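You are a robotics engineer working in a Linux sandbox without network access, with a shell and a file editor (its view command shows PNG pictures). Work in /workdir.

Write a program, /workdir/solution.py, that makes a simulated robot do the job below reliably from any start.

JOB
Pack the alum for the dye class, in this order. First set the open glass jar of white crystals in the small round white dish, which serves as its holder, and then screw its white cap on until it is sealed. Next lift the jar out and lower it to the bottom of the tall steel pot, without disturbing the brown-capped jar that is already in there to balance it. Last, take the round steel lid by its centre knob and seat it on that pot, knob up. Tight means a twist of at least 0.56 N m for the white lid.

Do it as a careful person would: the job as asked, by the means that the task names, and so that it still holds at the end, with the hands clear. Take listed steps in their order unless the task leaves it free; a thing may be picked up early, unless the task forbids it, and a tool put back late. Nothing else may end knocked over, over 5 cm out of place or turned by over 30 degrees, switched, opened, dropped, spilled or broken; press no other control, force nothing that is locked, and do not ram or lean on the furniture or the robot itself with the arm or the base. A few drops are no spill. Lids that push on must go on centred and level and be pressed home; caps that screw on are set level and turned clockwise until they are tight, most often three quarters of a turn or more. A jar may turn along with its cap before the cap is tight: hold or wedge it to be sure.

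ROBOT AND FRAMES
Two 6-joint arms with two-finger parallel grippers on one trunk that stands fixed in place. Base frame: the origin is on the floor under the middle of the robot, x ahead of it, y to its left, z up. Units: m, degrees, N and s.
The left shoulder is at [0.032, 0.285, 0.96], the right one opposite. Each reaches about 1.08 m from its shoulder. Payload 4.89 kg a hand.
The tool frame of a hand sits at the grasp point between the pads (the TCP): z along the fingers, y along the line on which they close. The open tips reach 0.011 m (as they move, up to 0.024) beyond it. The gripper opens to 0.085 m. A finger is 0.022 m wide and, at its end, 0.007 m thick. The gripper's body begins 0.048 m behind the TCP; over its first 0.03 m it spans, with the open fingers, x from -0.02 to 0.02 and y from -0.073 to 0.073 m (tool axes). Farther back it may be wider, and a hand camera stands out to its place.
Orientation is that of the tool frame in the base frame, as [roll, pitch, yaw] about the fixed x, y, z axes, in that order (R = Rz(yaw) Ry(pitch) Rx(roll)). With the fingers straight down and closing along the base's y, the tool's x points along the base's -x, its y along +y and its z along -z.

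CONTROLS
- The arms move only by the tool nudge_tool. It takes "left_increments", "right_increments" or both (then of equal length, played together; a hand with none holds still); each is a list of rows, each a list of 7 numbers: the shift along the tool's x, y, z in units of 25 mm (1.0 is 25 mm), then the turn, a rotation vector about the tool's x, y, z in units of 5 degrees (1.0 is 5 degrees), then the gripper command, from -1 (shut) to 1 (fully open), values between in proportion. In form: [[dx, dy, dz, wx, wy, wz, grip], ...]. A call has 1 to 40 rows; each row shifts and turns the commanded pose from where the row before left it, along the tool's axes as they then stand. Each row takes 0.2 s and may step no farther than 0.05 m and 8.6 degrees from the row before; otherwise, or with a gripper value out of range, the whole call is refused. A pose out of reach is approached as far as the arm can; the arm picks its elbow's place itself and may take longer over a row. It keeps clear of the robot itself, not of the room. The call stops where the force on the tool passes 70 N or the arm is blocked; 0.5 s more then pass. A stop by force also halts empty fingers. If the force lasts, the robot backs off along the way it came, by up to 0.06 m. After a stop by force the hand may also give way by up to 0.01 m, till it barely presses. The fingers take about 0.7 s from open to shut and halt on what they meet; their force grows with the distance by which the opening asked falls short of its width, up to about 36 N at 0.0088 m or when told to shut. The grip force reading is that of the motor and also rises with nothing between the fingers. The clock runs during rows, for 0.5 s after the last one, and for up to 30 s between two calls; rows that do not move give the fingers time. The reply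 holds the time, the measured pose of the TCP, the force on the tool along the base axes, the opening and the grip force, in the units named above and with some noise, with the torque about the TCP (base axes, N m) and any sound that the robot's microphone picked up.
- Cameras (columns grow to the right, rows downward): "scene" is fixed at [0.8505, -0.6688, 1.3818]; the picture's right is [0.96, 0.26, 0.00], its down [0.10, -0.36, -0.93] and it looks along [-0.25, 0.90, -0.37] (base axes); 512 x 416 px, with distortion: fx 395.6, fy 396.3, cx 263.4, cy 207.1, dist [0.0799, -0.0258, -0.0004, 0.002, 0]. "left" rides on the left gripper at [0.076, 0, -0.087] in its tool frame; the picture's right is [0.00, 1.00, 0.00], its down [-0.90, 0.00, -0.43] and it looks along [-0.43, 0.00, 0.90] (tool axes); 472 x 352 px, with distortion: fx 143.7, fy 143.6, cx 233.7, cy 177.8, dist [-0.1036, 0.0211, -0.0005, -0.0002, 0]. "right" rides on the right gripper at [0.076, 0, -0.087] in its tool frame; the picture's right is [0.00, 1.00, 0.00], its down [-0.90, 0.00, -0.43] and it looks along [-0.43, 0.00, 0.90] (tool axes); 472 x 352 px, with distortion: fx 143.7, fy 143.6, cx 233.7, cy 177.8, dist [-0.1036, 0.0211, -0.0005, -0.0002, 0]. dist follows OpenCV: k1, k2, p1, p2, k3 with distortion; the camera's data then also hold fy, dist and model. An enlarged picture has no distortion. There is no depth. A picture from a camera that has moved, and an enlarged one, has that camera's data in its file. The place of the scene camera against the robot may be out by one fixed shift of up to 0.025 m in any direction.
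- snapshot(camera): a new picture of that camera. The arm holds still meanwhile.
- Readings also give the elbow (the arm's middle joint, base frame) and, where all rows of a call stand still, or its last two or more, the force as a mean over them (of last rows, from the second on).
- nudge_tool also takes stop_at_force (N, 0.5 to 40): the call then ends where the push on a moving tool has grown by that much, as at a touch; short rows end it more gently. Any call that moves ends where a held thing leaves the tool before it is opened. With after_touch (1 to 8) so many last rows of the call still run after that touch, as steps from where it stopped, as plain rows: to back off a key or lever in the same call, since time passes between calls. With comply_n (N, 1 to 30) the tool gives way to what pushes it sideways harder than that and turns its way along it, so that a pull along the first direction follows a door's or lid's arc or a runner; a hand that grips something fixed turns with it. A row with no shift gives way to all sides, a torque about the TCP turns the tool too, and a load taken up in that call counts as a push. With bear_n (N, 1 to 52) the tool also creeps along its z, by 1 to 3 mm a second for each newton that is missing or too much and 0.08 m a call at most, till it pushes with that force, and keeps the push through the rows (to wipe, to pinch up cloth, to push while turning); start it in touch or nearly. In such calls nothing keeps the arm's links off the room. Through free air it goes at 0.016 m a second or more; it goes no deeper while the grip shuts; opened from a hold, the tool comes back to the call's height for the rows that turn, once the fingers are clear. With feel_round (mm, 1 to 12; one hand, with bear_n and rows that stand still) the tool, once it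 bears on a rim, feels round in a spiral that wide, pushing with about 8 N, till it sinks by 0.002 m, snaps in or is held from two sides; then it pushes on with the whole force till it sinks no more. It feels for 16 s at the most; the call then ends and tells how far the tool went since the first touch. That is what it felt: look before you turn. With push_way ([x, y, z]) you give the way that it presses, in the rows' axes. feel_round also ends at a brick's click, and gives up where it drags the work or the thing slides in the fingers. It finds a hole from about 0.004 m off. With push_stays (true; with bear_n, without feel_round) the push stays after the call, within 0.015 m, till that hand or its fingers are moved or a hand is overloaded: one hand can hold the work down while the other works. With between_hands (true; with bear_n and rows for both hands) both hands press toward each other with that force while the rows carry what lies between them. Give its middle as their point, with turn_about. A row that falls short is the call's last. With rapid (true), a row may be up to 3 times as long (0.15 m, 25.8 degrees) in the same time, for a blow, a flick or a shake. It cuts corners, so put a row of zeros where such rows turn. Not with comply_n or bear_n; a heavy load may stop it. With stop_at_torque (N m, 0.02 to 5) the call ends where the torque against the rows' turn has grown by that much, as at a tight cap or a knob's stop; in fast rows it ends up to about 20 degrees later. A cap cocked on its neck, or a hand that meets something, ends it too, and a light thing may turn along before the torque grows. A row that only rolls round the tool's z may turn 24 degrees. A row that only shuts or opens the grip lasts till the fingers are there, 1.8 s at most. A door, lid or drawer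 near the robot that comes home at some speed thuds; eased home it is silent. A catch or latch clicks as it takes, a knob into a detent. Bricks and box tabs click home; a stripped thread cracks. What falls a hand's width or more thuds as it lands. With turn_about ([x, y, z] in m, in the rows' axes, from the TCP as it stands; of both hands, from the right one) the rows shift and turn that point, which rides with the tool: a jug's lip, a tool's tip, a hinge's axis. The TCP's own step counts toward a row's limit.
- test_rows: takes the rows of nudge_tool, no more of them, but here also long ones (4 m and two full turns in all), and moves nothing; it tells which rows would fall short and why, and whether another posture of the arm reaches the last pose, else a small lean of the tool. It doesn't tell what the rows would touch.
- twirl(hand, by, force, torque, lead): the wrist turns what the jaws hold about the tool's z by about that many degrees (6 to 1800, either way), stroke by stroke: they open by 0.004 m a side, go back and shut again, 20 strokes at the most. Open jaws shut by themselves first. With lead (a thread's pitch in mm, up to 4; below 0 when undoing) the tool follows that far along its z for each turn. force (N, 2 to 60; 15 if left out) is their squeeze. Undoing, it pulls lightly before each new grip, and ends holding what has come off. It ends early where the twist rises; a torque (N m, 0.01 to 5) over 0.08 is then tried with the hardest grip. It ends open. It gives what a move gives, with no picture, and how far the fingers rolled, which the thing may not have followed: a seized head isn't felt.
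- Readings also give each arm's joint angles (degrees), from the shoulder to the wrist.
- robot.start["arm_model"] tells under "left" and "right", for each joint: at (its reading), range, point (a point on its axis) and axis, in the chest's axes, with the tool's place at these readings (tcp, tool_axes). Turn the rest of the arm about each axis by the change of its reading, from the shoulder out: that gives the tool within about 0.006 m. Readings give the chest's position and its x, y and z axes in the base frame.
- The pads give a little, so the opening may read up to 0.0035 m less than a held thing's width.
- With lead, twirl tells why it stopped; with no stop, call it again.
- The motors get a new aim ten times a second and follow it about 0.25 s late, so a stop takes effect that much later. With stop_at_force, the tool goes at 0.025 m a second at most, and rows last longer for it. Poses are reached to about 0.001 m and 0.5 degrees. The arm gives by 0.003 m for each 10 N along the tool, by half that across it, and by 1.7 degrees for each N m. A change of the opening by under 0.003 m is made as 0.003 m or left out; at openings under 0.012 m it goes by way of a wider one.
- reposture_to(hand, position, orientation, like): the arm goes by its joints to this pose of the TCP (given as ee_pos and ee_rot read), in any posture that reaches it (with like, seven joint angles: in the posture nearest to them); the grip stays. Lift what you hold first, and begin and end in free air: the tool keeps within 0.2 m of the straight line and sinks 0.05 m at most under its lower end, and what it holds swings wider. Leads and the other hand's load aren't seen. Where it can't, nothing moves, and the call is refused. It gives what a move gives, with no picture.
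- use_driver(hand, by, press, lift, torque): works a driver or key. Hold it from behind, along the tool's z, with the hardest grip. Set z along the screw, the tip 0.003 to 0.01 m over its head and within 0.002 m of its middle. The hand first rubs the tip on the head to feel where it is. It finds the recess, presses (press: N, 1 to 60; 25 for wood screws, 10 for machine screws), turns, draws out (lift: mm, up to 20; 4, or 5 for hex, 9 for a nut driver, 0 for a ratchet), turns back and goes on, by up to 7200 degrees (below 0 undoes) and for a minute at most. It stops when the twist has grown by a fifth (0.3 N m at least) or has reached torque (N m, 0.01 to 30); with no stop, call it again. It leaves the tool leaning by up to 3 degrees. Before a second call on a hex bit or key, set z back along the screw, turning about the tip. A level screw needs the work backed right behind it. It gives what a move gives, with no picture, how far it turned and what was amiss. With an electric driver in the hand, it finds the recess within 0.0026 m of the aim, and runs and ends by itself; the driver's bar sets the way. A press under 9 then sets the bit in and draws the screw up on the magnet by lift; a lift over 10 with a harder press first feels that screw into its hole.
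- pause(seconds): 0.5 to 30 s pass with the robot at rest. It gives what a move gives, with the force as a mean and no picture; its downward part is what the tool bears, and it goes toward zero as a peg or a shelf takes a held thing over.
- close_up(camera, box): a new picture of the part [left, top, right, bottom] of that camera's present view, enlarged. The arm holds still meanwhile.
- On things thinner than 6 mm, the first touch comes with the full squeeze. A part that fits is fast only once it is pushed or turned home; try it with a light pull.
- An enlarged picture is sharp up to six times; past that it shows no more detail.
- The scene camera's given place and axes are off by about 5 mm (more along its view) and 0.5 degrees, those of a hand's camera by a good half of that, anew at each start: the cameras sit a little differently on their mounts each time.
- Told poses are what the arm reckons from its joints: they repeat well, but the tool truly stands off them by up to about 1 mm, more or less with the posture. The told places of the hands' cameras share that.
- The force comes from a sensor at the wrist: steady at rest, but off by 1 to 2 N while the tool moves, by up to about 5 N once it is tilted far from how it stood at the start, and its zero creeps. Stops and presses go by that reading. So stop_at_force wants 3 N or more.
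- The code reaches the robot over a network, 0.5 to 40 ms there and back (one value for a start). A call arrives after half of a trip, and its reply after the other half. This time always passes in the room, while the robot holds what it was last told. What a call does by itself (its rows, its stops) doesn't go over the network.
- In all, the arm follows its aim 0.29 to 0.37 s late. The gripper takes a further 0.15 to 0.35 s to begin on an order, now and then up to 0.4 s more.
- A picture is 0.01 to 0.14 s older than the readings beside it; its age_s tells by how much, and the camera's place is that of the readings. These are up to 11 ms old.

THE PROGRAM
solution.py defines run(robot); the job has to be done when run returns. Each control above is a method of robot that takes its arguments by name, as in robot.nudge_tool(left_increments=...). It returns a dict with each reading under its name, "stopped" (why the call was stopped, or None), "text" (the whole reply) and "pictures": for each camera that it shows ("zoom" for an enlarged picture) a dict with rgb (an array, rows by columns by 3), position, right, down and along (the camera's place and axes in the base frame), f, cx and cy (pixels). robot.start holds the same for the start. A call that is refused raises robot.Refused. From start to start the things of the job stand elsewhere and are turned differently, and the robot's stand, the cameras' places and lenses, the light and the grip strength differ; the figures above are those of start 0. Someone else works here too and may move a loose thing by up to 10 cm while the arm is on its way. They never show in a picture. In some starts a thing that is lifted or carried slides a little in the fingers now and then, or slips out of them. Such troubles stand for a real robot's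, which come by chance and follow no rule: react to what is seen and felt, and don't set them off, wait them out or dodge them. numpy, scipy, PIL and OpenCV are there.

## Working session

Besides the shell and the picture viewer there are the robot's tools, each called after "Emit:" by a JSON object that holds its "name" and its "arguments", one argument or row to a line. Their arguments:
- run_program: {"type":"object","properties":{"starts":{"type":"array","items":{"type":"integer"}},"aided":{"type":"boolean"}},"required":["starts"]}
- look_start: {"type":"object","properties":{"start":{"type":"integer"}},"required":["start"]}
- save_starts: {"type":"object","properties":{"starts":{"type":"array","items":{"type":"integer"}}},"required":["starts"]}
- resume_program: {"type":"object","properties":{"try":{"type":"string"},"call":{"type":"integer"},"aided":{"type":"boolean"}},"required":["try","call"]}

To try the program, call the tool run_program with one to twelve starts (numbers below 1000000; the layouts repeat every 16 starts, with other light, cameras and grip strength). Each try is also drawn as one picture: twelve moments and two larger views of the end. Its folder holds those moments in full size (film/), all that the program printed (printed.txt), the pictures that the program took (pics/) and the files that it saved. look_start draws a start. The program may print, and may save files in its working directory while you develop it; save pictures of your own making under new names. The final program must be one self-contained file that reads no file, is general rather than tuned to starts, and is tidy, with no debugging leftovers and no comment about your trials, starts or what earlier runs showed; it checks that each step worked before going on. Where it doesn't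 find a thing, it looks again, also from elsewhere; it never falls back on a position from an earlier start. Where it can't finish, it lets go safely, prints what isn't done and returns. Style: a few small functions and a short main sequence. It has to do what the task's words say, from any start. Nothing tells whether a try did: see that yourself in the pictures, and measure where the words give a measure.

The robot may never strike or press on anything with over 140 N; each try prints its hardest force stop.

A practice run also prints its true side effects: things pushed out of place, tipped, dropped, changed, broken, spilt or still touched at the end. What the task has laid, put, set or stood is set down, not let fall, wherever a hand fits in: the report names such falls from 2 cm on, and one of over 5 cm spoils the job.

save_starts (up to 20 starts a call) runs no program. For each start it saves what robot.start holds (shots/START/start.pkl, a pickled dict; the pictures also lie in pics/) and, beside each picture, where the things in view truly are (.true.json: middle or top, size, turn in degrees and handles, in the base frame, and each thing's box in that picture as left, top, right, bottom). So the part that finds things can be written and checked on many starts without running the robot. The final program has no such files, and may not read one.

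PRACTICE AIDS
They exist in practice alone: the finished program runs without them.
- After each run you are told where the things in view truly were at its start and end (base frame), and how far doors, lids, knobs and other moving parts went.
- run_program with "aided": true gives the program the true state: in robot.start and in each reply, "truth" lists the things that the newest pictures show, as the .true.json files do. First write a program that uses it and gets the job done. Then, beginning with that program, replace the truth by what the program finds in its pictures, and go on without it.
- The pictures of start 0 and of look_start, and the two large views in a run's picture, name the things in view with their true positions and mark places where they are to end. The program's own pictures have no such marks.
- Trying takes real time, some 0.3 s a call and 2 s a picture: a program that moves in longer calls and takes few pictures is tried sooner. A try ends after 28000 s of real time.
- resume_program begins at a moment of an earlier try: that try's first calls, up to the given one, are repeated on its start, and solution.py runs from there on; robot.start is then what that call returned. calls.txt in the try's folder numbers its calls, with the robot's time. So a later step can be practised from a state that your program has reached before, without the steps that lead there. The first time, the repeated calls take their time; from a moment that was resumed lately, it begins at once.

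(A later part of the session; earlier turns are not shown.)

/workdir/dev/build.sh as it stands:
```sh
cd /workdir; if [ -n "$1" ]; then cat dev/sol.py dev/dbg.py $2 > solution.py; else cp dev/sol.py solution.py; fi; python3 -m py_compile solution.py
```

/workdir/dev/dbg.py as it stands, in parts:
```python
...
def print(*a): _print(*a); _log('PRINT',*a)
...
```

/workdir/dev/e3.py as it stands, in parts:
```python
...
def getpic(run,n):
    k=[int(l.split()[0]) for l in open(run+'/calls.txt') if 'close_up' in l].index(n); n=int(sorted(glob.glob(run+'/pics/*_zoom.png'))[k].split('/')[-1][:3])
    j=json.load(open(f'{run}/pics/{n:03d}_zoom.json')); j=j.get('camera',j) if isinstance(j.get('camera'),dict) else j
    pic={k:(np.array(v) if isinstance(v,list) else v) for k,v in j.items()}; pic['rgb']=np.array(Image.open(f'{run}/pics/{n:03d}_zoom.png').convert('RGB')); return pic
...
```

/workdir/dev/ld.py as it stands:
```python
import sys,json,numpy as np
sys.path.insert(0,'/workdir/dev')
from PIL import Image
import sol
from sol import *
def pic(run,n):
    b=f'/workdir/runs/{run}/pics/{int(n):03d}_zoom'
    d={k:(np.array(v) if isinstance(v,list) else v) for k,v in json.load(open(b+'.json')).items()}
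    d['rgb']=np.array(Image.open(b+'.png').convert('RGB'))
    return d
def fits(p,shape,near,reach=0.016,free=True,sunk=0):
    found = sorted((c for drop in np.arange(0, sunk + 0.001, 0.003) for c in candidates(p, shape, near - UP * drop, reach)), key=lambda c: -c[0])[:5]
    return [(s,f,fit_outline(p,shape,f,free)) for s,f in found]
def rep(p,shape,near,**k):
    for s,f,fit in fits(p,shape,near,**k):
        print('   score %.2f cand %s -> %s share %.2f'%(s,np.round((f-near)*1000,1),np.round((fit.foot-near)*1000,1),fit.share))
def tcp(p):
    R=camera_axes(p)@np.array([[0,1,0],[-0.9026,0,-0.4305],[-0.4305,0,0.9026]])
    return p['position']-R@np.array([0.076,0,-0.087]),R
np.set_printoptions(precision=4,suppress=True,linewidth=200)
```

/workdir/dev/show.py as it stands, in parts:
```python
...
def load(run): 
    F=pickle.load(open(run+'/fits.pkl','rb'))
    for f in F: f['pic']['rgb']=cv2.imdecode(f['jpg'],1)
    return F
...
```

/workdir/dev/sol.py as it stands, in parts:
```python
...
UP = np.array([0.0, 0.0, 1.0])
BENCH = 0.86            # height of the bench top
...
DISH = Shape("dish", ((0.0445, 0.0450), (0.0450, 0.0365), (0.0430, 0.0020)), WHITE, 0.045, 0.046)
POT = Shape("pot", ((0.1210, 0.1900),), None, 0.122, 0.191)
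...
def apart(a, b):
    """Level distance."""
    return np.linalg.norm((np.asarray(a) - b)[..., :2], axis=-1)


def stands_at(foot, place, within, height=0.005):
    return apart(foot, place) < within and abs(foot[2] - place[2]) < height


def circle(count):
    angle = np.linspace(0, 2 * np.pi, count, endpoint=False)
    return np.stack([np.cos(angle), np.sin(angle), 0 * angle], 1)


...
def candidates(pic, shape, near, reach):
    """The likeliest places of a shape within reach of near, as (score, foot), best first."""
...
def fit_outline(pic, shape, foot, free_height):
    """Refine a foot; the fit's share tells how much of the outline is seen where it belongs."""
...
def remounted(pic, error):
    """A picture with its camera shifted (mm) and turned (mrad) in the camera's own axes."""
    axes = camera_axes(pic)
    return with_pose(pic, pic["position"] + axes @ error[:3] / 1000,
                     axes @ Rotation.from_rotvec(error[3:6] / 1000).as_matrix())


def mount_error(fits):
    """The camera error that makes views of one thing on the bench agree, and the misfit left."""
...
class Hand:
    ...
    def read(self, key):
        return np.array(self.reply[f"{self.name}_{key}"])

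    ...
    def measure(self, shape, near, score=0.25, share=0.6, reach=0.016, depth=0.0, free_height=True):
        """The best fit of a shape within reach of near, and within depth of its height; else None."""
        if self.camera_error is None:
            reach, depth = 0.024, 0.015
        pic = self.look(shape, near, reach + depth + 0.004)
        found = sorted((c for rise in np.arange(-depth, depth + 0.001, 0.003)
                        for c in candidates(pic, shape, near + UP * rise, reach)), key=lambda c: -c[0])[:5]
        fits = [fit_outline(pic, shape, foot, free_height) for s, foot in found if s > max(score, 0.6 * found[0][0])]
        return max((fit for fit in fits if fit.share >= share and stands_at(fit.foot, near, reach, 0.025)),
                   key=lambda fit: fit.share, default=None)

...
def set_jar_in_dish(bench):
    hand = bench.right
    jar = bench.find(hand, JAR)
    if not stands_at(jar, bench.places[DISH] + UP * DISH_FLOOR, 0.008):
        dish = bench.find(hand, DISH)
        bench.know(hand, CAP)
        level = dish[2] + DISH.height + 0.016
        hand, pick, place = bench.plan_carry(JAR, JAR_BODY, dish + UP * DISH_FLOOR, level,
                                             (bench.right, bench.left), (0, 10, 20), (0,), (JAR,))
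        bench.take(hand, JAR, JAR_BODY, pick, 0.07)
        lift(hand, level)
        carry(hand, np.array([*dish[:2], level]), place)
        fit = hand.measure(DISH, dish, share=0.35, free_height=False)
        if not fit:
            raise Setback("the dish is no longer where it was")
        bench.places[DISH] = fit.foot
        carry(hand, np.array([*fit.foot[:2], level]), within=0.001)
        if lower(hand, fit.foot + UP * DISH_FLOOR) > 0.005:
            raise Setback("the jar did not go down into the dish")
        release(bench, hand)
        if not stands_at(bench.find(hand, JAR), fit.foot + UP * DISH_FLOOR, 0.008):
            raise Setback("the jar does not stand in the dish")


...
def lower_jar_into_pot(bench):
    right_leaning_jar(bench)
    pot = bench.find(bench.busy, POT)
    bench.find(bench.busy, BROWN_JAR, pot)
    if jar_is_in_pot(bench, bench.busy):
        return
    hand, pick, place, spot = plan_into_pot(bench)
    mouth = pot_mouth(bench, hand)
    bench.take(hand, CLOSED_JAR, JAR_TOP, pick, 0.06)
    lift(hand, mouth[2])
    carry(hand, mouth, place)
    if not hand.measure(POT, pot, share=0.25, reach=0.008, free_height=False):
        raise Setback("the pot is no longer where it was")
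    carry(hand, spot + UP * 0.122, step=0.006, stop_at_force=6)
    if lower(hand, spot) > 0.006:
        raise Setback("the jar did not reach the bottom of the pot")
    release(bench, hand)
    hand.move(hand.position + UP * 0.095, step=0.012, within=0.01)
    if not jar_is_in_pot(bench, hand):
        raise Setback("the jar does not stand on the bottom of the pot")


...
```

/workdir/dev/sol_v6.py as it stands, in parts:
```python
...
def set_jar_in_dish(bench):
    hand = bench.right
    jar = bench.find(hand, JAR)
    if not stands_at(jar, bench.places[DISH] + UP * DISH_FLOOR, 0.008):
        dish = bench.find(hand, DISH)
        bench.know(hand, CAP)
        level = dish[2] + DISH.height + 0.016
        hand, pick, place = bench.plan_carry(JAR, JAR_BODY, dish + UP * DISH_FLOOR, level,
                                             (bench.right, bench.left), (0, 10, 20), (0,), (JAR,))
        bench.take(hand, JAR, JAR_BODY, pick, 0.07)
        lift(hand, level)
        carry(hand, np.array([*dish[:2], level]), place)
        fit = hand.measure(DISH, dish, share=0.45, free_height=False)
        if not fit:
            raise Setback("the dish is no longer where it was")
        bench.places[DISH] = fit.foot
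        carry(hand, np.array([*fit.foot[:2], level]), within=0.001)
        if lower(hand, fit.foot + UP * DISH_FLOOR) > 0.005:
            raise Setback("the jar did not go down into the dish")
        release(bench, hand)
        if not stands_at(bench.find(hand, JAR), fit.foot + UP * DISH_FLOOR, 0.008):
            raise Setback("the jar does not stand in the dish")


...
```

```bash
cd /workdir && cat runs/026_start1034/calls.txt | awk '{printf "%s:%s:%s ", $1,$2,substr($4,1,1)}' | fold -w 200; echo; ls runs/026_start1034/pics | grep zoom.png | tr '\n' ' ' | sed 's/_zoom.png//g'; cat dev/sheet.py; cat > /tmp/tc.py <<'EOF'
import sys,glob,os
sys.path.insert(0,'/workdir/dev')
from ld import *
run=sys.argv[1]
for f in sorted(glob.glob(f'/workdir/runs/{run}/pics/*_zoom.png')):
    n=int(os.path.basename(f)[:3])
    if int(sys.argv[2])<=n<=int(sys.argv[3]):
        p=pic(run,n); t,R=tcp(p); print(n,np.round(t,3),np.round(R[:,2],2),p.get('camera',''))
EOF
python3 /tmp/tc.py 026_start1034 30 100
```

```text
1:3.1:n 2:7.2:n 3:7.3:c 4:7.4:c 5:9.9:n 6:9.9:c 7:10.1:c 8:14.6:n 9:18.7:n 10:18.7:c 11:25.0:n 12:25.0:c 13:31.2:n 14:31.3:c 15:37.5:n 16:37.6:c 17:39.3:n 18:46.4:n 19:51.3:n 20:51.3:c 21:53.1:n 22:53
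.1:c 23:59.4:n 24:59.5:c 25:65.8:n 26:65.8:c 27:72.1:n 28:72.2:c 29:78.8:n 30:78.9:c 31:79.0:c 32:81.5:n 33:81.6:c 34:83.7:n 35:83.8:c 36:83.9:c 37:84.9:n 38:87.2:n 39:88.5:n 40:88.5:c 41:93.1:n 42:93
.2:c 43:95.2:n 44:95.2:c 45:97.7:n 46:97.8:c 47:100.5:n 48:100.6:c 49:100.8:c 50:101.9:n 51:101.9:c 52:104.3:n 53:106.5:n 54:107.5:n 55:111.5:n 56:118.0:n 57:119.3:n 58:121.8:n 59:124.1:n 60:126.4:n 6
1:126.4:c 62:128.3:n 63:128.4:c 64:129.4:n 65:131.5:n 66:132.8:n 67:132.9:c 68:137.5:n 69:137.5:c 70:139.5:n 71:139.6:c 72:142.1:n 73:142.1:c 74:145.2:n 75:145.2:c 76:145.3:c 77:146.4:n 78:146.5:c 79:
149.7:n 80:149.7:c 81:153.1:n 82:154.6:n 83:157.1:n 84:158.2:n 85:159.9:n 86:159.9:c 87:162.9:n 88:162.9:c 89:165.8:n 90:165.8:c 91:167.2:n 92:170.2:n 93:171.9:n 94:171.9:c 95:175.4:n 96:175.5:c 97:17
7.7:n 98:177.7:c 99:182.0:n 100:182.1:c 101:186.8:n 102:186.9:c 103:187.0:c 104:190.8:n 105:190.8:c 106:194.0:n 107:195.3:n 108:197.0:n 109:198.1:n 110:200.0:n 111:200.0:c 112:200.1:c 113:201.2:n 114:
201.2:c 115:202.2:n 116:205.5:n 117:206.6:n 118:207.5:n 119:212.4:n 120:214.1:n 121:214.1:c 122:221.4:n 123:223.6:n 124:223.6:c 125:225.9:n 126:227.0:n 127:229.0:n 128:232.5:n 129:234.2:n 130:237.5:n 
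131:238.6:n 132:240.6:n 133:244.1:n 134:245.8:n 135:249.1:n 136:250.2:n 137:252.2:n 138:255.7:n 139:257.2:n 140:260.6:n 141:261.6:n 142:263.6:n 143:267.2:n 144:268.9:n 145:272.2:n 146:273.4:n 147:275.
3:n 148:277.5:n 149:278.6:n 150:279.7:n 151:280.8:n 152:281.9:n 153:283.0:n 154:284.1:n 155:285.2:n 156:286.5:n 157:287.6:n 158:288.9:n 159:292.9:n 160:294.6:n 161:296.2:n 162:297.8:n 163:302.7:n 164:
303.8:n 165:307.5:n 166:307.5:c 167:308.6:n 168:308.7:c 169:311.4:n 170:311.4:c 171:312.8:n 172:312.8:c 173:312.9:c 174:315.4:n 175:315.4:c 176:320.7:n 177:322.0:n 178:328.5:n 179:335.0:n 180:335.0:c 
181:339.0:n 182:339.0:c 183:341.2:n 184:341.3:c 185:345.6:n 186:347.5:n 187:353.4:n 188:359.3:n 189:359.4:c 190:362.1:n 191:362.1:c 192:363.4:n 193:363.5:c 194:363.5:c 195:366.1:n 196:366.1:c 197:368.
1:n 198:374.1:n 199:380.0:n 200:380.0:c 201:384.0:n 202:384.0:c 203:386.2:n 204:386.2:c 205:392.4:n 206:392.4:c 207:397.0:n 208:397.0:c 209:397.1:c 210:404.3:n 211:409.8:n 212:415.3:n 213:420.8:n 214:
425.8:n 215:427.1:n 216:429.0:n 217:430.1:n 218:436.1:n 219:442.0:n 220:442.0:c 221:444.7:n 222:444.8:c 223:446.1:n 224:446.1:c 225:446.2:c 226:448.7:n 227:448.7:c 228:450.2:n 229:456.1:n 230:462.0:n 
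231:462.0:c 232:466.2:n 233:466.2:c 234:468.6:n 235:468.6:c 236:474.8:n 237:474.8:c 238:479.4:n 239:479.4:c 240:479.5:c 241:486.6:n 242:486.7:c 243:493.5:n 244:493.5:c 245:496.9:n 246:498.2:n 247:500.
1:n 248:503.4:n 249:509.1:n 250:514.8:n 251:514.8:c 252:518.6:n 253:518.6:c 254:518.7:c 255:522.0:n 256:522.0:c 257:523.7:n 258:529.0:n 259:534.3:n 260:535.6:n 261:535.7:c 262:537.8:n 263:543.9:n 264:
550.0:n 265:550.0:c 266:550.1:c 267:550.1:c 268:554.1:n 269:554.1:c 270:555.1:n 271:560.2:n 272:565.3:n 273:566.6:n 274:566.7:c 275:571.3:n 276:571.3:c 277:573.5:n 278:573.6:c 279:576.3:n 280:576.3:c 
281:578.6:n 282:578.6:c 283:583.7:n 284:583.7:c 285:590.7:n 286:590.7:c 287:593.4:n 288:593.4:c 289:594.8:n 290:595.9:n 291:595.9:c 292:599.3:n 293:600.9:n 294:602.8:n 295:608.3:n 296:613.8:n 297:613.
8:c 298:618.5:n 299:619.6:n 
004 005 007 008 012 015 018 021 026 029 032 035 038 041 042 044 046 047 052 055 057 059 062 063 065 078 080 084 087 089 091 094 095 097 099 106 109 111 116 118 120 123 125 126 128 135 136 138 146 150 197 200 202 204 205 207 213 215 217 223 225 227 228 231 235 237 240 242 244 245 258 260 262 263 265 270 272 274 276 278 279 282 284 292 294 295 297 302 307 308 309 311 316 318 321 323 325 327 329 331 334 341 import sys,glob
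from PIL import Image,ImageDraw
rows=[]
for spec in sys.argv[1:]:
    run,ids=spec.split(':')
    rows.append([(run[-4:]+' '+i,Image.open(glob.glob(f'runs/{run}/pics/{i}_*.png')[0]).convert('RGB')) for i in ids.split(',')])
W=250
im=Image.new('RGB',(W*max(map(len,rows)),W*len(rows)))
for r,row in enumerate(rows):
    for c,(t,p) in enumerate(row):
        p.thumbnail((W,W)); im.paste(p,(c*W,r*W)); ImageDraw.Draw(im).text((c*W+3,r*W+3),t,fill='yellow')
im.save('/tmp/show.png')
32 [0.621 0.05  1.046] [-0.  0. -1.] 
35 [0.62  0.049 1.046] [ 0.01  0.01 -1.  ] 
38 [0.621 0.049 1.046] [ 0. -0. -1.] 
41 [ 0.681 -0.05   1.242] [-0.  0. -1.] 
42 [ 0.681 -0.05   1.242] [-0.  0. -1.] 
44 [0.618 0.047 1.075] [-0.01 -0.   -1.  ] 
46 [ 0.68  -0.05   1.175] [ 0. -0. -1.] 
47 [ 0.68  -0.05   1.175] [ 0. -0. -1.] 
52 [ 0.624 -0.074  0.992] [-0.  0. -1.] 
55 [ 0.624 -0.075  0.921] [-0.01 -0.   -1.  ] 
57 [ 0.624 -0.074  0.922] [ 0.   -0.01 -1.  ] 
59 [ 0.625 -0.075  0.984] [-0.  0. -1.] 
62 [0.617 0.044 0.984] [ 0. -0. -1.] 
63 [0.617 0.044 0.984] [ 0. -0. -1.] 
65 [0.613 0.043 0.984] [-0.  0. -1.] 
78 [ 0.627 -0.074  1.119] [-0. -0. -1.] 
80 [0.614 0.044 1.075] [ 0. -0. -1.] 
84 [ 0.622 -0.08   0.992] [ 0. -0. -1.] 
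87 [ 0.623 -0.079  0.922] [ 0. -0. -1.] 
89 [ 0.623 -0.079  0.922] [ 0. -0. -1.] 
91 [ 0.622 -0.08   0.985] [ 0. -0. -1.] 
94 [0.612 0.042 0.985] [ 0.    0.01 -1.  ] 
95 [0.612 0.042 0.985] [ 0.    0.01 -1.  ] 
97 [0.612 0.042 0.985] [-0. -0. -1.] 
99 [0.612 0.042 0.943] [-0.  0. -1.] 
```

```bash
cd /workdir && python3 dev/sheet.py 026_start1034:044,047,052,055,057 026_start1034:059,062,063,065,078 026_start1034:080,094,095,097,099; python3 /tmp/tc.py 026_start1034 195 300
```

```text
197 [0.612 0.041 1.142] [-0.01  0.   -1.  ] 
200 [0.612 0.043 1.14 ] [ 0. -0. -1.] 
202 [ 0.802 -0.009  1.249] [ 0.4   0.14 -0.91] 
204 [ 0.769 -0.023  1.239] [ 0.4   0.15 -0.91] 
205 [ 0.769 -0.023  1.239] [ 0.4   0.15 -0.9 ] 
207 [0.612 0.042 1.138] [-0. -0. -1.] 
213 [0.589 0.064 1.02 ] [ 0.37 -0.34 -0.87] 
215 [0.61  0.044 0.968] [ 0.37 -0.34 -0.87] 
217 [0.61  0.044 0.968] [ 0.37 -0.34 -0.87] 
223 [0.612 0.043 1.141] [-0.   -0.01 -1.  ] 
225 [0.8   0.047 1.249] [ 0.4  -0.12 -0.91] 
227 [0.789 0.051 1.249] [ 0.33 -0.1  -0.94] 
228 [0.789 0.051 1.249] [ 0.33 -0.1  -0.94] 
231 [0.611 0.041 1.141] [-0.01  0.   -1.  ] 
235 [0.589 0.066 1.019] [ 0.37 -0.34 -0.87] 
237 [0.611 0.046 0.967] [ 0.37 -0.34 -0.87] 
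240 [0.611 0.046 0.967] [ 0.37 -0.34 -0.87] 
242 [0.611 0.045 1.174] [ 0.37 -0.34 -0.87] 
244 [0.85  0.04  1.174] [ 0.34 -0.37 -0.86] 
245 [0.85  0.04  1.173] [ 0.34 -0.37 -0.86] 
258 [0.612 0.042 1.14 ] [-0.  0. -1.] 
260 [0.799 0.046 1.25 ] [ 0.4  -0.13 -0.91] 
262 [0.79  0.049 1.249] [ 0.33 -0.1  -0.94] 
263 [0.79  0.049 1.249] [ 0.33 -0.1  -0.94] 
265 [0.613 0.045 1.138] [ 0.  0. -1.] 
270 [0.589 0.066 1.019] [ 0.37 -0.34 -0.87] 
272 [0.611 0.045 0.967] [ 0.37 -0.34 -0.87] 
274 [0.611 0.046 0.968] [ 0.37 -0.34 -0.87] 
276 [0.612 0.046 1.173] [ 0.37 -0.34 -0.87] 
278 [0.85  0.04  1.173] [ 0.33 -0.37 -0.87] 
279 [0.85  0.04  1.173] [ 0.33 -0.37 -0.87] 
282 [ 0.908 -0.015  1.09 ] [ 0.34 -0.37 -0.86] 
284 [ 0.909 -0.015  0.978] [ 0.34 -0.37 -0.87] 
292 [0.856 0.001 1.125] [ 0.32 -0.11 -0.94] 
294 [0.778 0.35  1.207] [-0. -0. -1.] 
295 [0.779 0.35  1.207] [-0. -0. -1.] 
297 [0.8   0.047 1.249] [ 0.4  -0.12 -0.91] 
```

View /tmp/show.png

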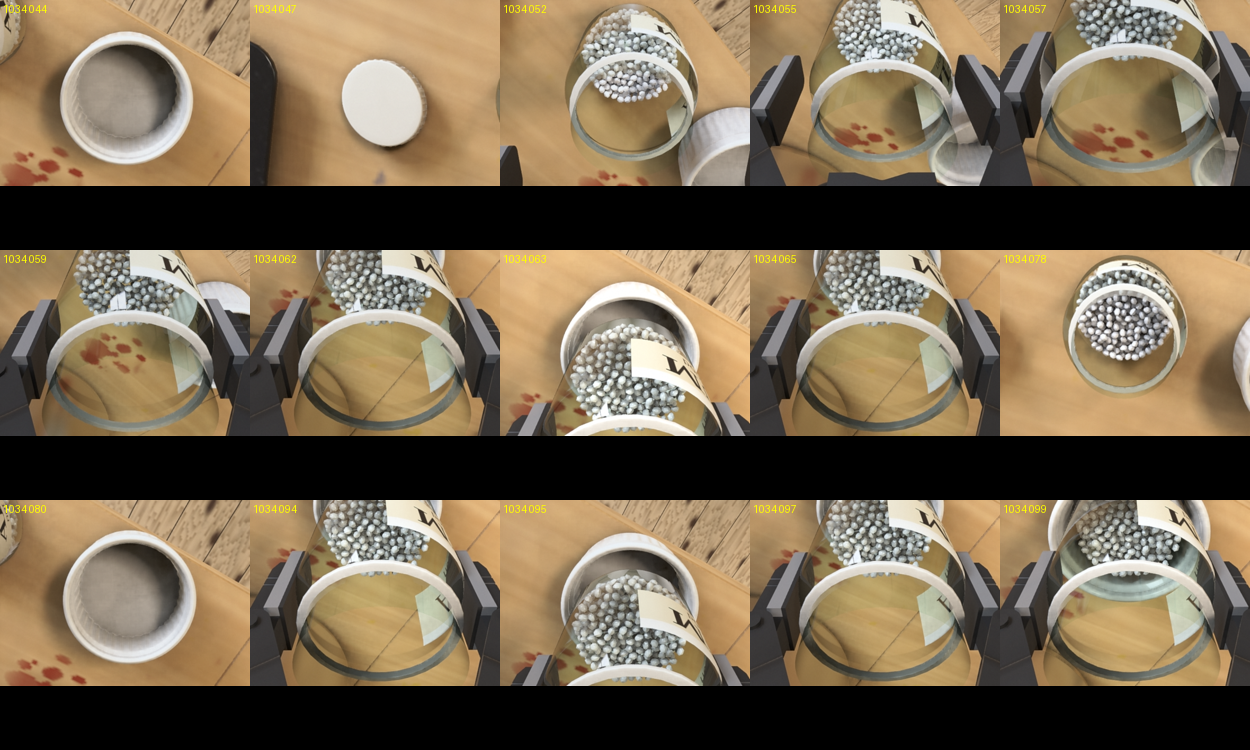

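```bash
cd /workdir && cat > /tmp/tc2.py <<'EOF'
import sys,glob,os,json
sys.path.insert(0,'/workdir/dev')
from ld import *
def meta(f):
    return {k:(np.array(v) if isinstance(v,list) else v) for k,v in json.load(open(f)).items()}
for run in sorted(glob.glob('/workdir/runs/02[2356]_*')):
    fs=sorted(glob.glob(run+'/pics/*_zoom.json'))
    T=[(os.path.basename(f)[:3],*tcp(meta(f))) for f in fs]
    out=[]
    for a,b,c in zip(T,T[1:],T[2:]):
        if np.linalg.norm(a[1]-b[1])<.0012 and b[2][2,2]<-.9:
            if .975<b[1][2]<.99 and abs(c[1][2]-b[1][2])<.003: out.append(f'dish {b[0]} {np.round((c[1]-b[1])[:2]*1000,1)}')
            if 1.02<b[1][2]<1.045 and .98<c[1][2]<1.0 and apart(b[1],c[1])<.02: out.append(f'jar {b[0]} {np.round((c[1]-b[1])[:2]*1000,1)}')
    print(os.path.basename(run),' | '.join(out))
EOF
python3 /tmp/tc2.py
```

```text
022_start1008 dish 065 [0.2 0.8]
022_start1009 dish 068 [ 1.4 -0.3]
022_start1010 dish 069 [-1.3 -1. ]
022_start1011 dish 065 [-0.9  1.1]
022_start1012 
022_start1013 dish 067 [-0.2  0.1]
022_start1014 dish 067 [0.2 0.6]
022_start1015 dish 065 [-0.   0.2]
023_start1016 dish 068 [-0.4  1.2]
023_start1017 dish 068 [1.  0.7]
023_start1018 dish 066 [0.1 0.9]
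023_start1019 dish 065 [ 0.6 -1.4]
023_start1020 dish 068 [ 1.  -0.1]
023_start1021 dish 065 [1.9 1.7]
023_start1022 dish 065 [1.1 0.2]
023_start1023 dish 067 [0.5 0.8]
023_start1024 dish 182 [ 1.3 -0. ]
023_start1025 dish 067 [ 0.2 -0. ]
023_start1026 dish 069 [ 1.7 -0.2]
023_start1027 
025_start1028 
025_start1029 dish 065 [ 0.9 -0.4]
025_start1030 dish 069 [ 0.  -0.1]
025_start1031 dish 063 [ 0.8 -0.1]
025_start1032 dish 084 [ 0.1 -0. ]
025_start1033 dish 067 [ 0.5 -1.6]
025_start1034 
025_start1035 dish 063 [ 0.3 -0.2]
025_start1036 dish 066 [ 0.7 -1. ]
025_start1037 dish 063 [-1.   0.4]
025_start1038 dish 063 [0.  0.2]
025_start1039 dish 092 [ 1.1 -0.3]
026_start1028 dish 069 [ 1.2 -0.1]
026_start1034 dish 063 [-3.4 -1.5] | dish 095 [-0. -0.]
```

```bash
cd /workdir && python3 dev/sheet.py 026_start1034:225,242,244,245 026_start1034:260,276,278,279
```

```text
(no output)
```

View /tmp/show.png

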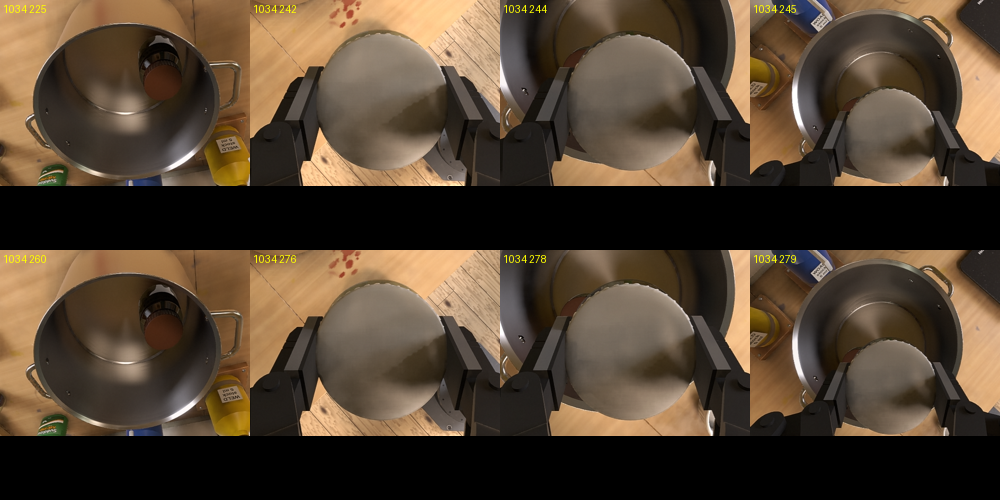

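```bash
cd /workdir && cat >> dev/ld.py <<'EOF'
import glob,os
def ids(run): return sorted(int(os.path.basename(f)[:3]) for f in glob.glob(f'/workdir/runs/{run}/pics/*_zoom.png'))
def meas(p,shape,near,score=.25,share=.6,reach=.016,depth=0,free_height=True):
    found = sorted((c for rise in np.arange(-depth,depth+.001,.003) for c in candidates(p,shape,near+UP*rise,reach)),key=lambda c:-c[0])[:5]
    fs=[fit_outline(p,shape,f,free_height) for s,f in found if s>max(score,.6*found[0][0])]
    return max((f for f in fs if f.share>=share and stands_at(f.foot,near,reach,.025)),key=lambda f:f.share,default=None)
def aimed(p,h):
    t,R=tcp(p); s=(BENCH+h-t[2])/R[2,2]; near=t+s*R[:,2]; near[2]=BENCH; return near,s
def calib(run):
    """camera errors (left, right) from the first two sets of 4 dish views"""
    out=[];F=[]
    for n in ids(run):
        p=pic(run,n); near,s=aimed(p,DISH.height)
        if abs(s-.24)<.006 and not F or (F and abs(s-.14)<.006):
            F.append(meas(p,DISH,near,reach=.024,depth=.015))
            if len(F)==4:
                out.append(mount_error([f for f in F if f])); F=[]
                if len(out)==2: break
    return out
EOF
cat > /tmp/c2.py <<'EOF'
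import sys
sys.path.insert(0,'/workdir/dev')
from ld import *
run='026_start1034'
(L,ml),(R,mr)=calib(run); print(L,ml,R,mr)
pot=np.array([.887,.02,BENCH])
for n in (225,260): print(n); rep(remounted(pic(run,n),L),POT,pot)
for n in (245,279): print(n); rep(remounted(pic(run,n),L),POT,pot,reach=.008,free=False); rep(remounted(pic(run,n),L),POT,pot,reach=.008,free=True)
dish=np.array([.618,.045,BENCH])
for n in (44,63): print(n); rep(remounted(pic(run,n),R),DISH,dish,free=n==44)
EOF
python3 /tmp/c2.py
```

```text
[-2.9777 -2.0697  9.067  -2.2845  3.5243  1.969 ] 0.19604494987592233 [-1.5488 -3.1551  0.7812 -0.6236 -0.5817  0.3588] 0.23912409938778534
225
   score 0.77 cand [0. 0. 0.] -> [ 0.9 -0.7 -0.9] share 0.88
   score -1.00 cand [-144. -144.    0.] -> [-181.7 -117.4   65.8] share 0.10
   score -1.00 cand [-144. -144.    0.] -> [-181.7 -117.4   65.8] share 0.10
260
   score 0.78 cand [2. 0. 0.] -> [ 1.3 -0.7 -0.7] share 0.90
   score -1.00 cand [-144. -144.    0.] -> [-180.9 -118.2   68.3] share 0.10
   score -1.00 cand [-144. -144.    0.] -> [-180.9 -118.2   68.3] share 0.10
245
   score 0.54 cand [-4.  6.  0.] -> [-5.1  5.5  0. ] share 0.36
   score -1.00 cand [-136. -136.    0.] -> [-133.5 -134.2    0. ] share 0.19
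   score -1.00 cand [-136. -136.    0.] -> [-133.5 -134.2    0. ] share 0.19
   score 0.54 cand [-4.  6.  0.] -> [-4.9  3.5 -3.3] share 0.42
   score -1.00 cand [-136. -136.    0.] -> [-135.6 -134.3   -1.8] share 0.17
   score -1.00 cand [-136. -136.    0.] -> [-135.6 -134.3   -1.8] share 0.17
279
   score 0.54 cand [-4.  6.  0.] -> [-5.3  5.4  0. ] share 0.38
   score -1.00 cand [-136. -136.    0.] -> [-133.3 -133.8    0. ] share 0.15
   score -1.00 cand [-136. -136.    0.] -> [-133.3 -133.8    0. ] share 0.15
   score 0.54 cand [-4.  6.  0.] -> [-4.9  2.2 -4.5] share 0.38
   score -1.00 cand [-136. -136.    0.] -> [-133.3 -133.     2.7] share 0.15
   score -1.00 cand [-136. -136.    0.] -> [-133.3 -133.     2.7] share 0.15
44
   score 0.77 cand [-1.2 -1.2  0. ] -> [0.4 0.1 0.1] share 0.90
   score -1.00 cand [-64.8 -64.8   0. ] -> [-84.5 -63.9 113.8] share 0.12
   score -1.00 cand [-64.8 -64.8   0. ] -> [-84.5 -63.9 113.8] share 0.12
63
   score 0.42 cand [-3.6 -2.4  0. ] -> [-4.1 -1.5  0. ] share 0.30
   score -1.00 cand [-64.8 -64.8   0. ] -> [-64.3 -60.9   0. ] share 0.17
   score -1.00 cand [-64.8 -64.8   0. ] -> [-64.3 -60.9   0. ] share 0.17
```

```bash
cd /workdir && cat runs/026_start1034/pics/063_zoom.json | head -c 600; echo; cat > /tmp/c3.py <<'EOF'
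import sys,json
sys.path.insert(0,'/workdir/dev')
from ld import *
from multiprocessing import Pool
def meta(f):
    return {k:(np.array(v) if isinstance(v,list) else v) for k,v in json.load(open(f)).items()}
def job(path):
    run=os.path.basename(path)
    fs=sorted(glob.glob(path+'/pics/*_zoom.json'))
    T=[(int(os.path.basename(f)[:3]),*tcp(meta(f))) for f in fs]
    cal=calib(run)
    if len(cal)<2: return run+' nocal'
    out=[]
    for i,(a,b) in enumerate(zip(T,T[1:])):
        if np.linalg.norm(a[1]-b[1])<.0012 and b[2][2,2]<-.9 and .975<b[1][2]<.995 and a[1][2]>.975:
            # clear view before
            dish=None
            for t in T[:i][::-1]:
                p=pic(run,t[0]); near,s=aimed(p,DISH.height)
                if abs(s-.17)<.006 and apart(near,b[1])<.02:
                    f=meas(remounted(p,cal[1][0]),DISH,near)
                    if f: dish=np.array([*f.foot[:2],BENCH]); break
            if dish is None: continue
            p=remounted(pic(run,b[0]),cal[1][0])
            c=candidates(p,DISH,dish,.007)[0]; f=fit_outline(p,DISH,c[1],False)
            neg=[]
            for d in (.015,.022,.03):
                w=[]
                for u in circle(8):
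                    n=dish+d*u; cc=candidates(p,DISH,n,.007)[0]; g=fit_outline(p,DISH,cc[1],False)
                    w.append(g.share if cc[0]>.25 and apart(g.foot,n)<.007 else 0)
                neg.append(round(max(w),2))
            out.append(f'{b[0]} score {c[0]:.2f} share {f.share:.2f} off {np.round((f.foot-dish)[:2]*1000,1)} neg {[float(x) for x in neg]}')
    return run+' '+' | '.join(out)
with Pool(4) as P:
    for r in P.map(job,sorted(glob.glob('/workdir/runs/02[2356]_*'))): print(r)
EOF
time python3 /tmp/c3.py
```

```text
{"position": [0.5503, 0.0068, 1.0711], "right": [-0.4938, 0.8696, -0.004], "down": [0.7832, 0.4467, 0.4326], "along": [0.378, 0.2105, -0.9016], "f": 534.1, "cx": 238.7, "cy": 205.5, "age_s": 0.023}
022_start1008 65 score 0.52 share 0.73 off [-0.3  0. ] neg [0.32, 0.0, 0.0] | 68 score 0.26 share 0.24 off [1.9 0.8] neg [0.0, 0.0, 0.0]
022_start1009 68 score 0.47 share 0.61 off [-0.1 -0. ] neg [0.39, 0.42, 0.0]
022_start1010 69 score 0.48 share 0.76 off [ 0.3 -0. ] neg [0.28, 0.32, 0.0]
022_start1011 65 score 0.50 share 0.79 off [ 0.1 -0.2] neg [0.42, 0.0, 0.0]
022_start1012 69 score 0.38 share 0.65 off [ 0.1 -0.7] neg [0.33, 0.0, 0.0]
022_start1013 67 score 0.50 share 0.70 off [-0.  -0.2] neg [0.4, 0.38, 0.0] | 69 score 0.18 share 0.16 off [8.3 3.8] neg [0.0, 0.0, 0.0]
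022_start1014 67 score 0.51 share 0.81 off [0.3 0. ] neg [0.36, 0.42, 0.0] | 69 score 0.26 share 0.23 off [6.7 0.6] neg [0.0, 0.0, 0.0]
022_start1015 65 score 0.43 share 0.76 off [0.1 0.2] neg [0.0, 0.0, 0.0] | 67 score 0.22 share 0.12 off [4.7 3.2] neg [0.0, 0.0, 0.0]
023_start1016 68 score 0.48 share 0.71 off [0.1 0.2] neg [0.27, 0.0, 0.0]
023_start1017 68 score 0.50 share 0.76 off [0.1 0.4] neg [0.32, 0.0, 0.0]
023_start1018 66 score 0.52 share 0.70 off [ 0.3 -0.2] neg [0.0, 0.0, 0.0] | 68 score 0.21 share 0.20 off [1.1 0.6] neg [0.0, 0.0, 0.0]
023_start1019 65 score 0.48 share 0.72 off [0.3 0. ] neg [0.44, 0.0, 0.0]
023_start1020 68 score 0.42 share 0.70 off [0.2 0.3] neg [0.35, 0.37, 0.0]
023_start1021 65 score 0.47 share 0.68 off [0.2 0.4] neg [0.0, 0.0, 0.0]
023_start1022 65 score 0.48 share 0.68 off [ 0.  -0.1] neg [0.32, 0.0, 0.0]
023_start1023 67 score 0.46 share 0.73 off [ 0.5 -0.2] neg [0.38, 0.38, 0.0]
023_start1024 70 score 0.45 share 0.65 off [ 0.3 -0.1] neg [0.0, 0.0, 0.0] | 103 score 0.45 share 0.70 off [0.5 0.4] neg [0.28, 0.0, 0.0] | 135 score 0.47 share 0.68 off [0.2 0.4] neg [0.26, 0.0, 0.0] | 182 score 0.49 share 0.77 off [0.5 0.3] neg [0.43, 0.32, 0.0]
023_start1025 67 score 0.48 share 0.69 off [-0.   0.3] neg [0.28, 0.0, 0.0] | 69 score 0.24 share 0.23 off [3.8 1.9] neg [0.0, 0.0, 0.0]
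023_start1026 69 score 0.49 share 0.64 off [0.2 0.2] neg [0.33, 0.35, 0.0]
023_start1027 65 score 0.54 share 0.71 off [0.3 0.3] neg [0.38, 0.0, 0.0]
025_start1028 
025_start1029 65 score 0.47 share 0.72 off [0.2 0.1] neg [0.36, 0.0, 0.0] | 67 score 0.19 share 0.16 off [5.1 1.8] neg [0.0, 0.0, 0.0]
025_start1030 69 score 0.48 share 0.76 off [-0.1 -0.2] neg [0.42, 0.4, 0.0] | 71 score 0.19 share 0.16 off [ 5.3 -1. ] neg [0.0, 0.0, 0.0]
025_start1031 63 score 0.59 share 0.78 off [ 0.1 -0.3] neg [0.39, 0.0, 0.0] | 65 score 0.19 share 0.17 off [ 2. -0.] neg [0.0, 0.0, 0.0]
025_start1032 84 score 0.46 share 0.70 off [0.5 0.2] neg [0.39, 0.38, 0.0] | 86 score 0.22 share 0.17 off [4.1 1.3] neg [0.0, 0.0, 0.0]
025_start1033 67 score 0.49 share 0.70 off [ 0.4 -0.4] neg [0.0, 0.0, 0.0]
025_start1034 
025_start1035 63 score 0.45 share 0.65 off [-0.4 -0.3] neg [0.0, 0.0, 0.0] | 65 score 0.17 share 0.12 off [6.3 3.9] neg [0.0, 0.0, 0.0]
025_start1036 66 score 0.44 share 0.58 off [0.  0.2] neg [0.32, 0.32, 0.0]
025_start1037 63 score 0.42 share 0.72 off [ 0.2 -0.2] neg [0.0, 0.0, 0.0]
025_start1038 63 score 0.52 share 0.62 off [ 0.  -0.1] neg [0.28, 0.0, 0.0] | 65 score 0.13 share 0.16 off [1.7 3.2] neg [0.0, 0.0, 0.0]
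025_start1039 66 score 0.54 share 0.78 off [0.4 0.4] neg [0.37, 0.0, 0.0] | 92 score 0.53 share 0.73 off [0.5 0.1] neg [0.43, 0.37, 0.0]
026_start1028 69 score 0.47 share 0.62 off [0.2 0. ] neg [0.32, 0.0, 0.0]
026_start1034 63 score 0.42 share 0.39 off [-4.5 -1.5] neg [0.31, 0.32, 0.0] | 95 score 0.40 share 0.63 off [0.4 0.2] neg [0.33, 0.34, 0.0] | 97 score 0.22 share 0.24 off [7.  4.9] neg [0.2, 0.0, 0.0]
real	0m35.591s
user	0m56.043s
sys	0m11.669s
```

```bash
cd /workdir && cat > /tmp/c4.py <<'EOF'
import sys,json
sys.path.insert(0,'/workdir/dev')
from ld import *
from multiprocessing import Pool
run='026_start1034'
(L,ml),(R,mr)=calib(run)
dish=np.array([.6184,.0451,BENCH])
f=fit_outline(remounted(pic(run,63),R),DISH,dish,False); print((f.foot-dish)*1000,f.share)
def meta(f):
    return {k:(np.array(v) if isinstance(v,list) else v) for k,v in json.load(open(f)).items()}
def job(path):
    run=os.path.basename(path)
    fs=sorted(glob.glob(path+'/pics/*_zoom.json'))
    T=[(int(os.path.basename(f)[:3]),*tcp(meta(f))) for f in fs]
    cal=calib(run)
    if len(cal)<2: return run+' nocal'
    out=[]
    for i,(a,b) in enumerate(zip(T,T[1:])):
        if np.linalg.norm(a[1]-b[1])<.0015 and 1.165<b[1][2]<1.185 and b[1][0]>.75 and -.93<b[2][2,2]<-.6:
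            pot=None
            for t in T[:i][::-1]:
                p=pic(run,t[0]); near,s=aimed(p,.19)
                if abs(s-.22)<.008 and abs(near[1]-.02)<.02:
                    fs=[f for c in cal if (f:=meas(remounted(p,c[0]),POT,near))]
                    if fs: pot=np.array([*min(fs,key=lambda f:abs(f.foot[2]-BENCH)).foot[:2],BENCH]); break
            if pot is None: continue
            for c,nm in zip(cal,'LR'):
                p=remounted(pic(run,b[0]),c[0])
                k=candidates(p,POT,pot,.014)[0]; f=fit_outline(p,POT,k[1],False); g=fit_outline(p,POT,pot,False)
                out.append(f'{b[0]}{nm} sc {k[0]:.2f} sh {f.share:.2f} {apart(f.foot,pot)*1000:.1f}; near sh {g.share:.2f} {apart(g.foot,pot)*1000:.1f}')
    return run+' '+' | '.join(out)
with Pool(4) as P:
    for r in P.map(job,sorted(glob.glob('/workdir/runs/02[2356]_*'))): print(r[4:])
EOF
time python3 /tmp/c4.py
```

```text
[0.2113 0.2037 0.    ] 0.6666666666666666
start1008 201L sc 0.58 sh 0.84 2.4; near sh 0.85 2.4 | 201R sc 0.59 sh 0.34 4.6; near sh 0.38 2.0
start1009 
start1010 
start1011 
start1012 202L sc 0.63 sh 0.83 2.3; near sh 0.82 2.4 | 202R sc 0.51 sh 0.41 1.0; near sh 0.37 3.2
start1013 
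start1014 
start1015 
start1016 
start1017 
start1018 203L sc 0.60 sh 0.84 3.3; near sh 0.83 3.3 | 203R sc 0.57 sh 0.80 6.4; near sh 0.79 6.4
start1019 199L sc 0.61 sh 0.75 1.8; near sh 0.75 1.8 | 199R sc 0.41 sh 0.29 10.3; near sh 0.43 2.7
start1020 
start1021 
start1022 
start1023 
start1024 305L sc 0.55 sh 0.88 2.2; near sh 0.88 2.2 | 305R sc 0.59 sh 0.47 7.6; near sh 0.41 1.7
start1025 
start1026 
start1027 
start1028 
start1029 
start1030 
start1031 
start1032 
start1033 
start1034 
start1035 200L sc 0.53 sh 0.73 0.5; near sh 0.73 0.5 | 200R sc 0.44 sh 0.41 10.1; near sh 0.41 3.9
start1036 
start1037 
start1038 
start1039 
start1028 202L sc 0.60 sh 0.46 2.6; near sh 0.46 2.6 | 202R sc 0.71 sh 0.44 2.2; near sh 0.43 2.1
start1034 245L sc 0.54 sh 0.37 8.6; near sh 0.74 0.1 | 245R sc 0.60 sh 0.51 3.7; near sh 0.53 4.2 | 279L sc 0.54 sh 0.38 8.9; near sh 0.72 0.5 | 279R sc 0.59 sh 0.57 4.5; near sh 0.57 4.5
real	0m25.711s
user	0m41.447s
sys	0m7.964s
```

```bash
cd /workdir && python3 - <<'EOF'
s=open('dev/sol.py').read()
old="""        fits = [fit_outline(pic, shape, foot, free_height) for s, foot in found if s > max(score, 0.6 * found[0][0])]
"""
new="""        guesses = [foot for s, foot in found if s > max(score, 0.6 * found[0][0])]
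        fits = [fit_outline(pic, shape, foot, free_height) for foot in guesses + [near]] if guesses else []
"""
assert old in s; s=s.replace(old,new)
old="hand.measure(DISH, dish, share=0.35, free_height=False)"
assert old in s; s=s.replace(old,"hand.measure(DISH, dish, share=0.45, free_height=False)")
old="share=0.25, reach=0.008, free_height=False"
assert old in s; s=s.replace(old,"share=0.25, reach=0.010, free_height=False")
open('dev/sol.py','w').write(s)
EOF
sh dev/build.sh && cp dev/sol.py dev/sol_v8.py
```

```text
(no output)
```

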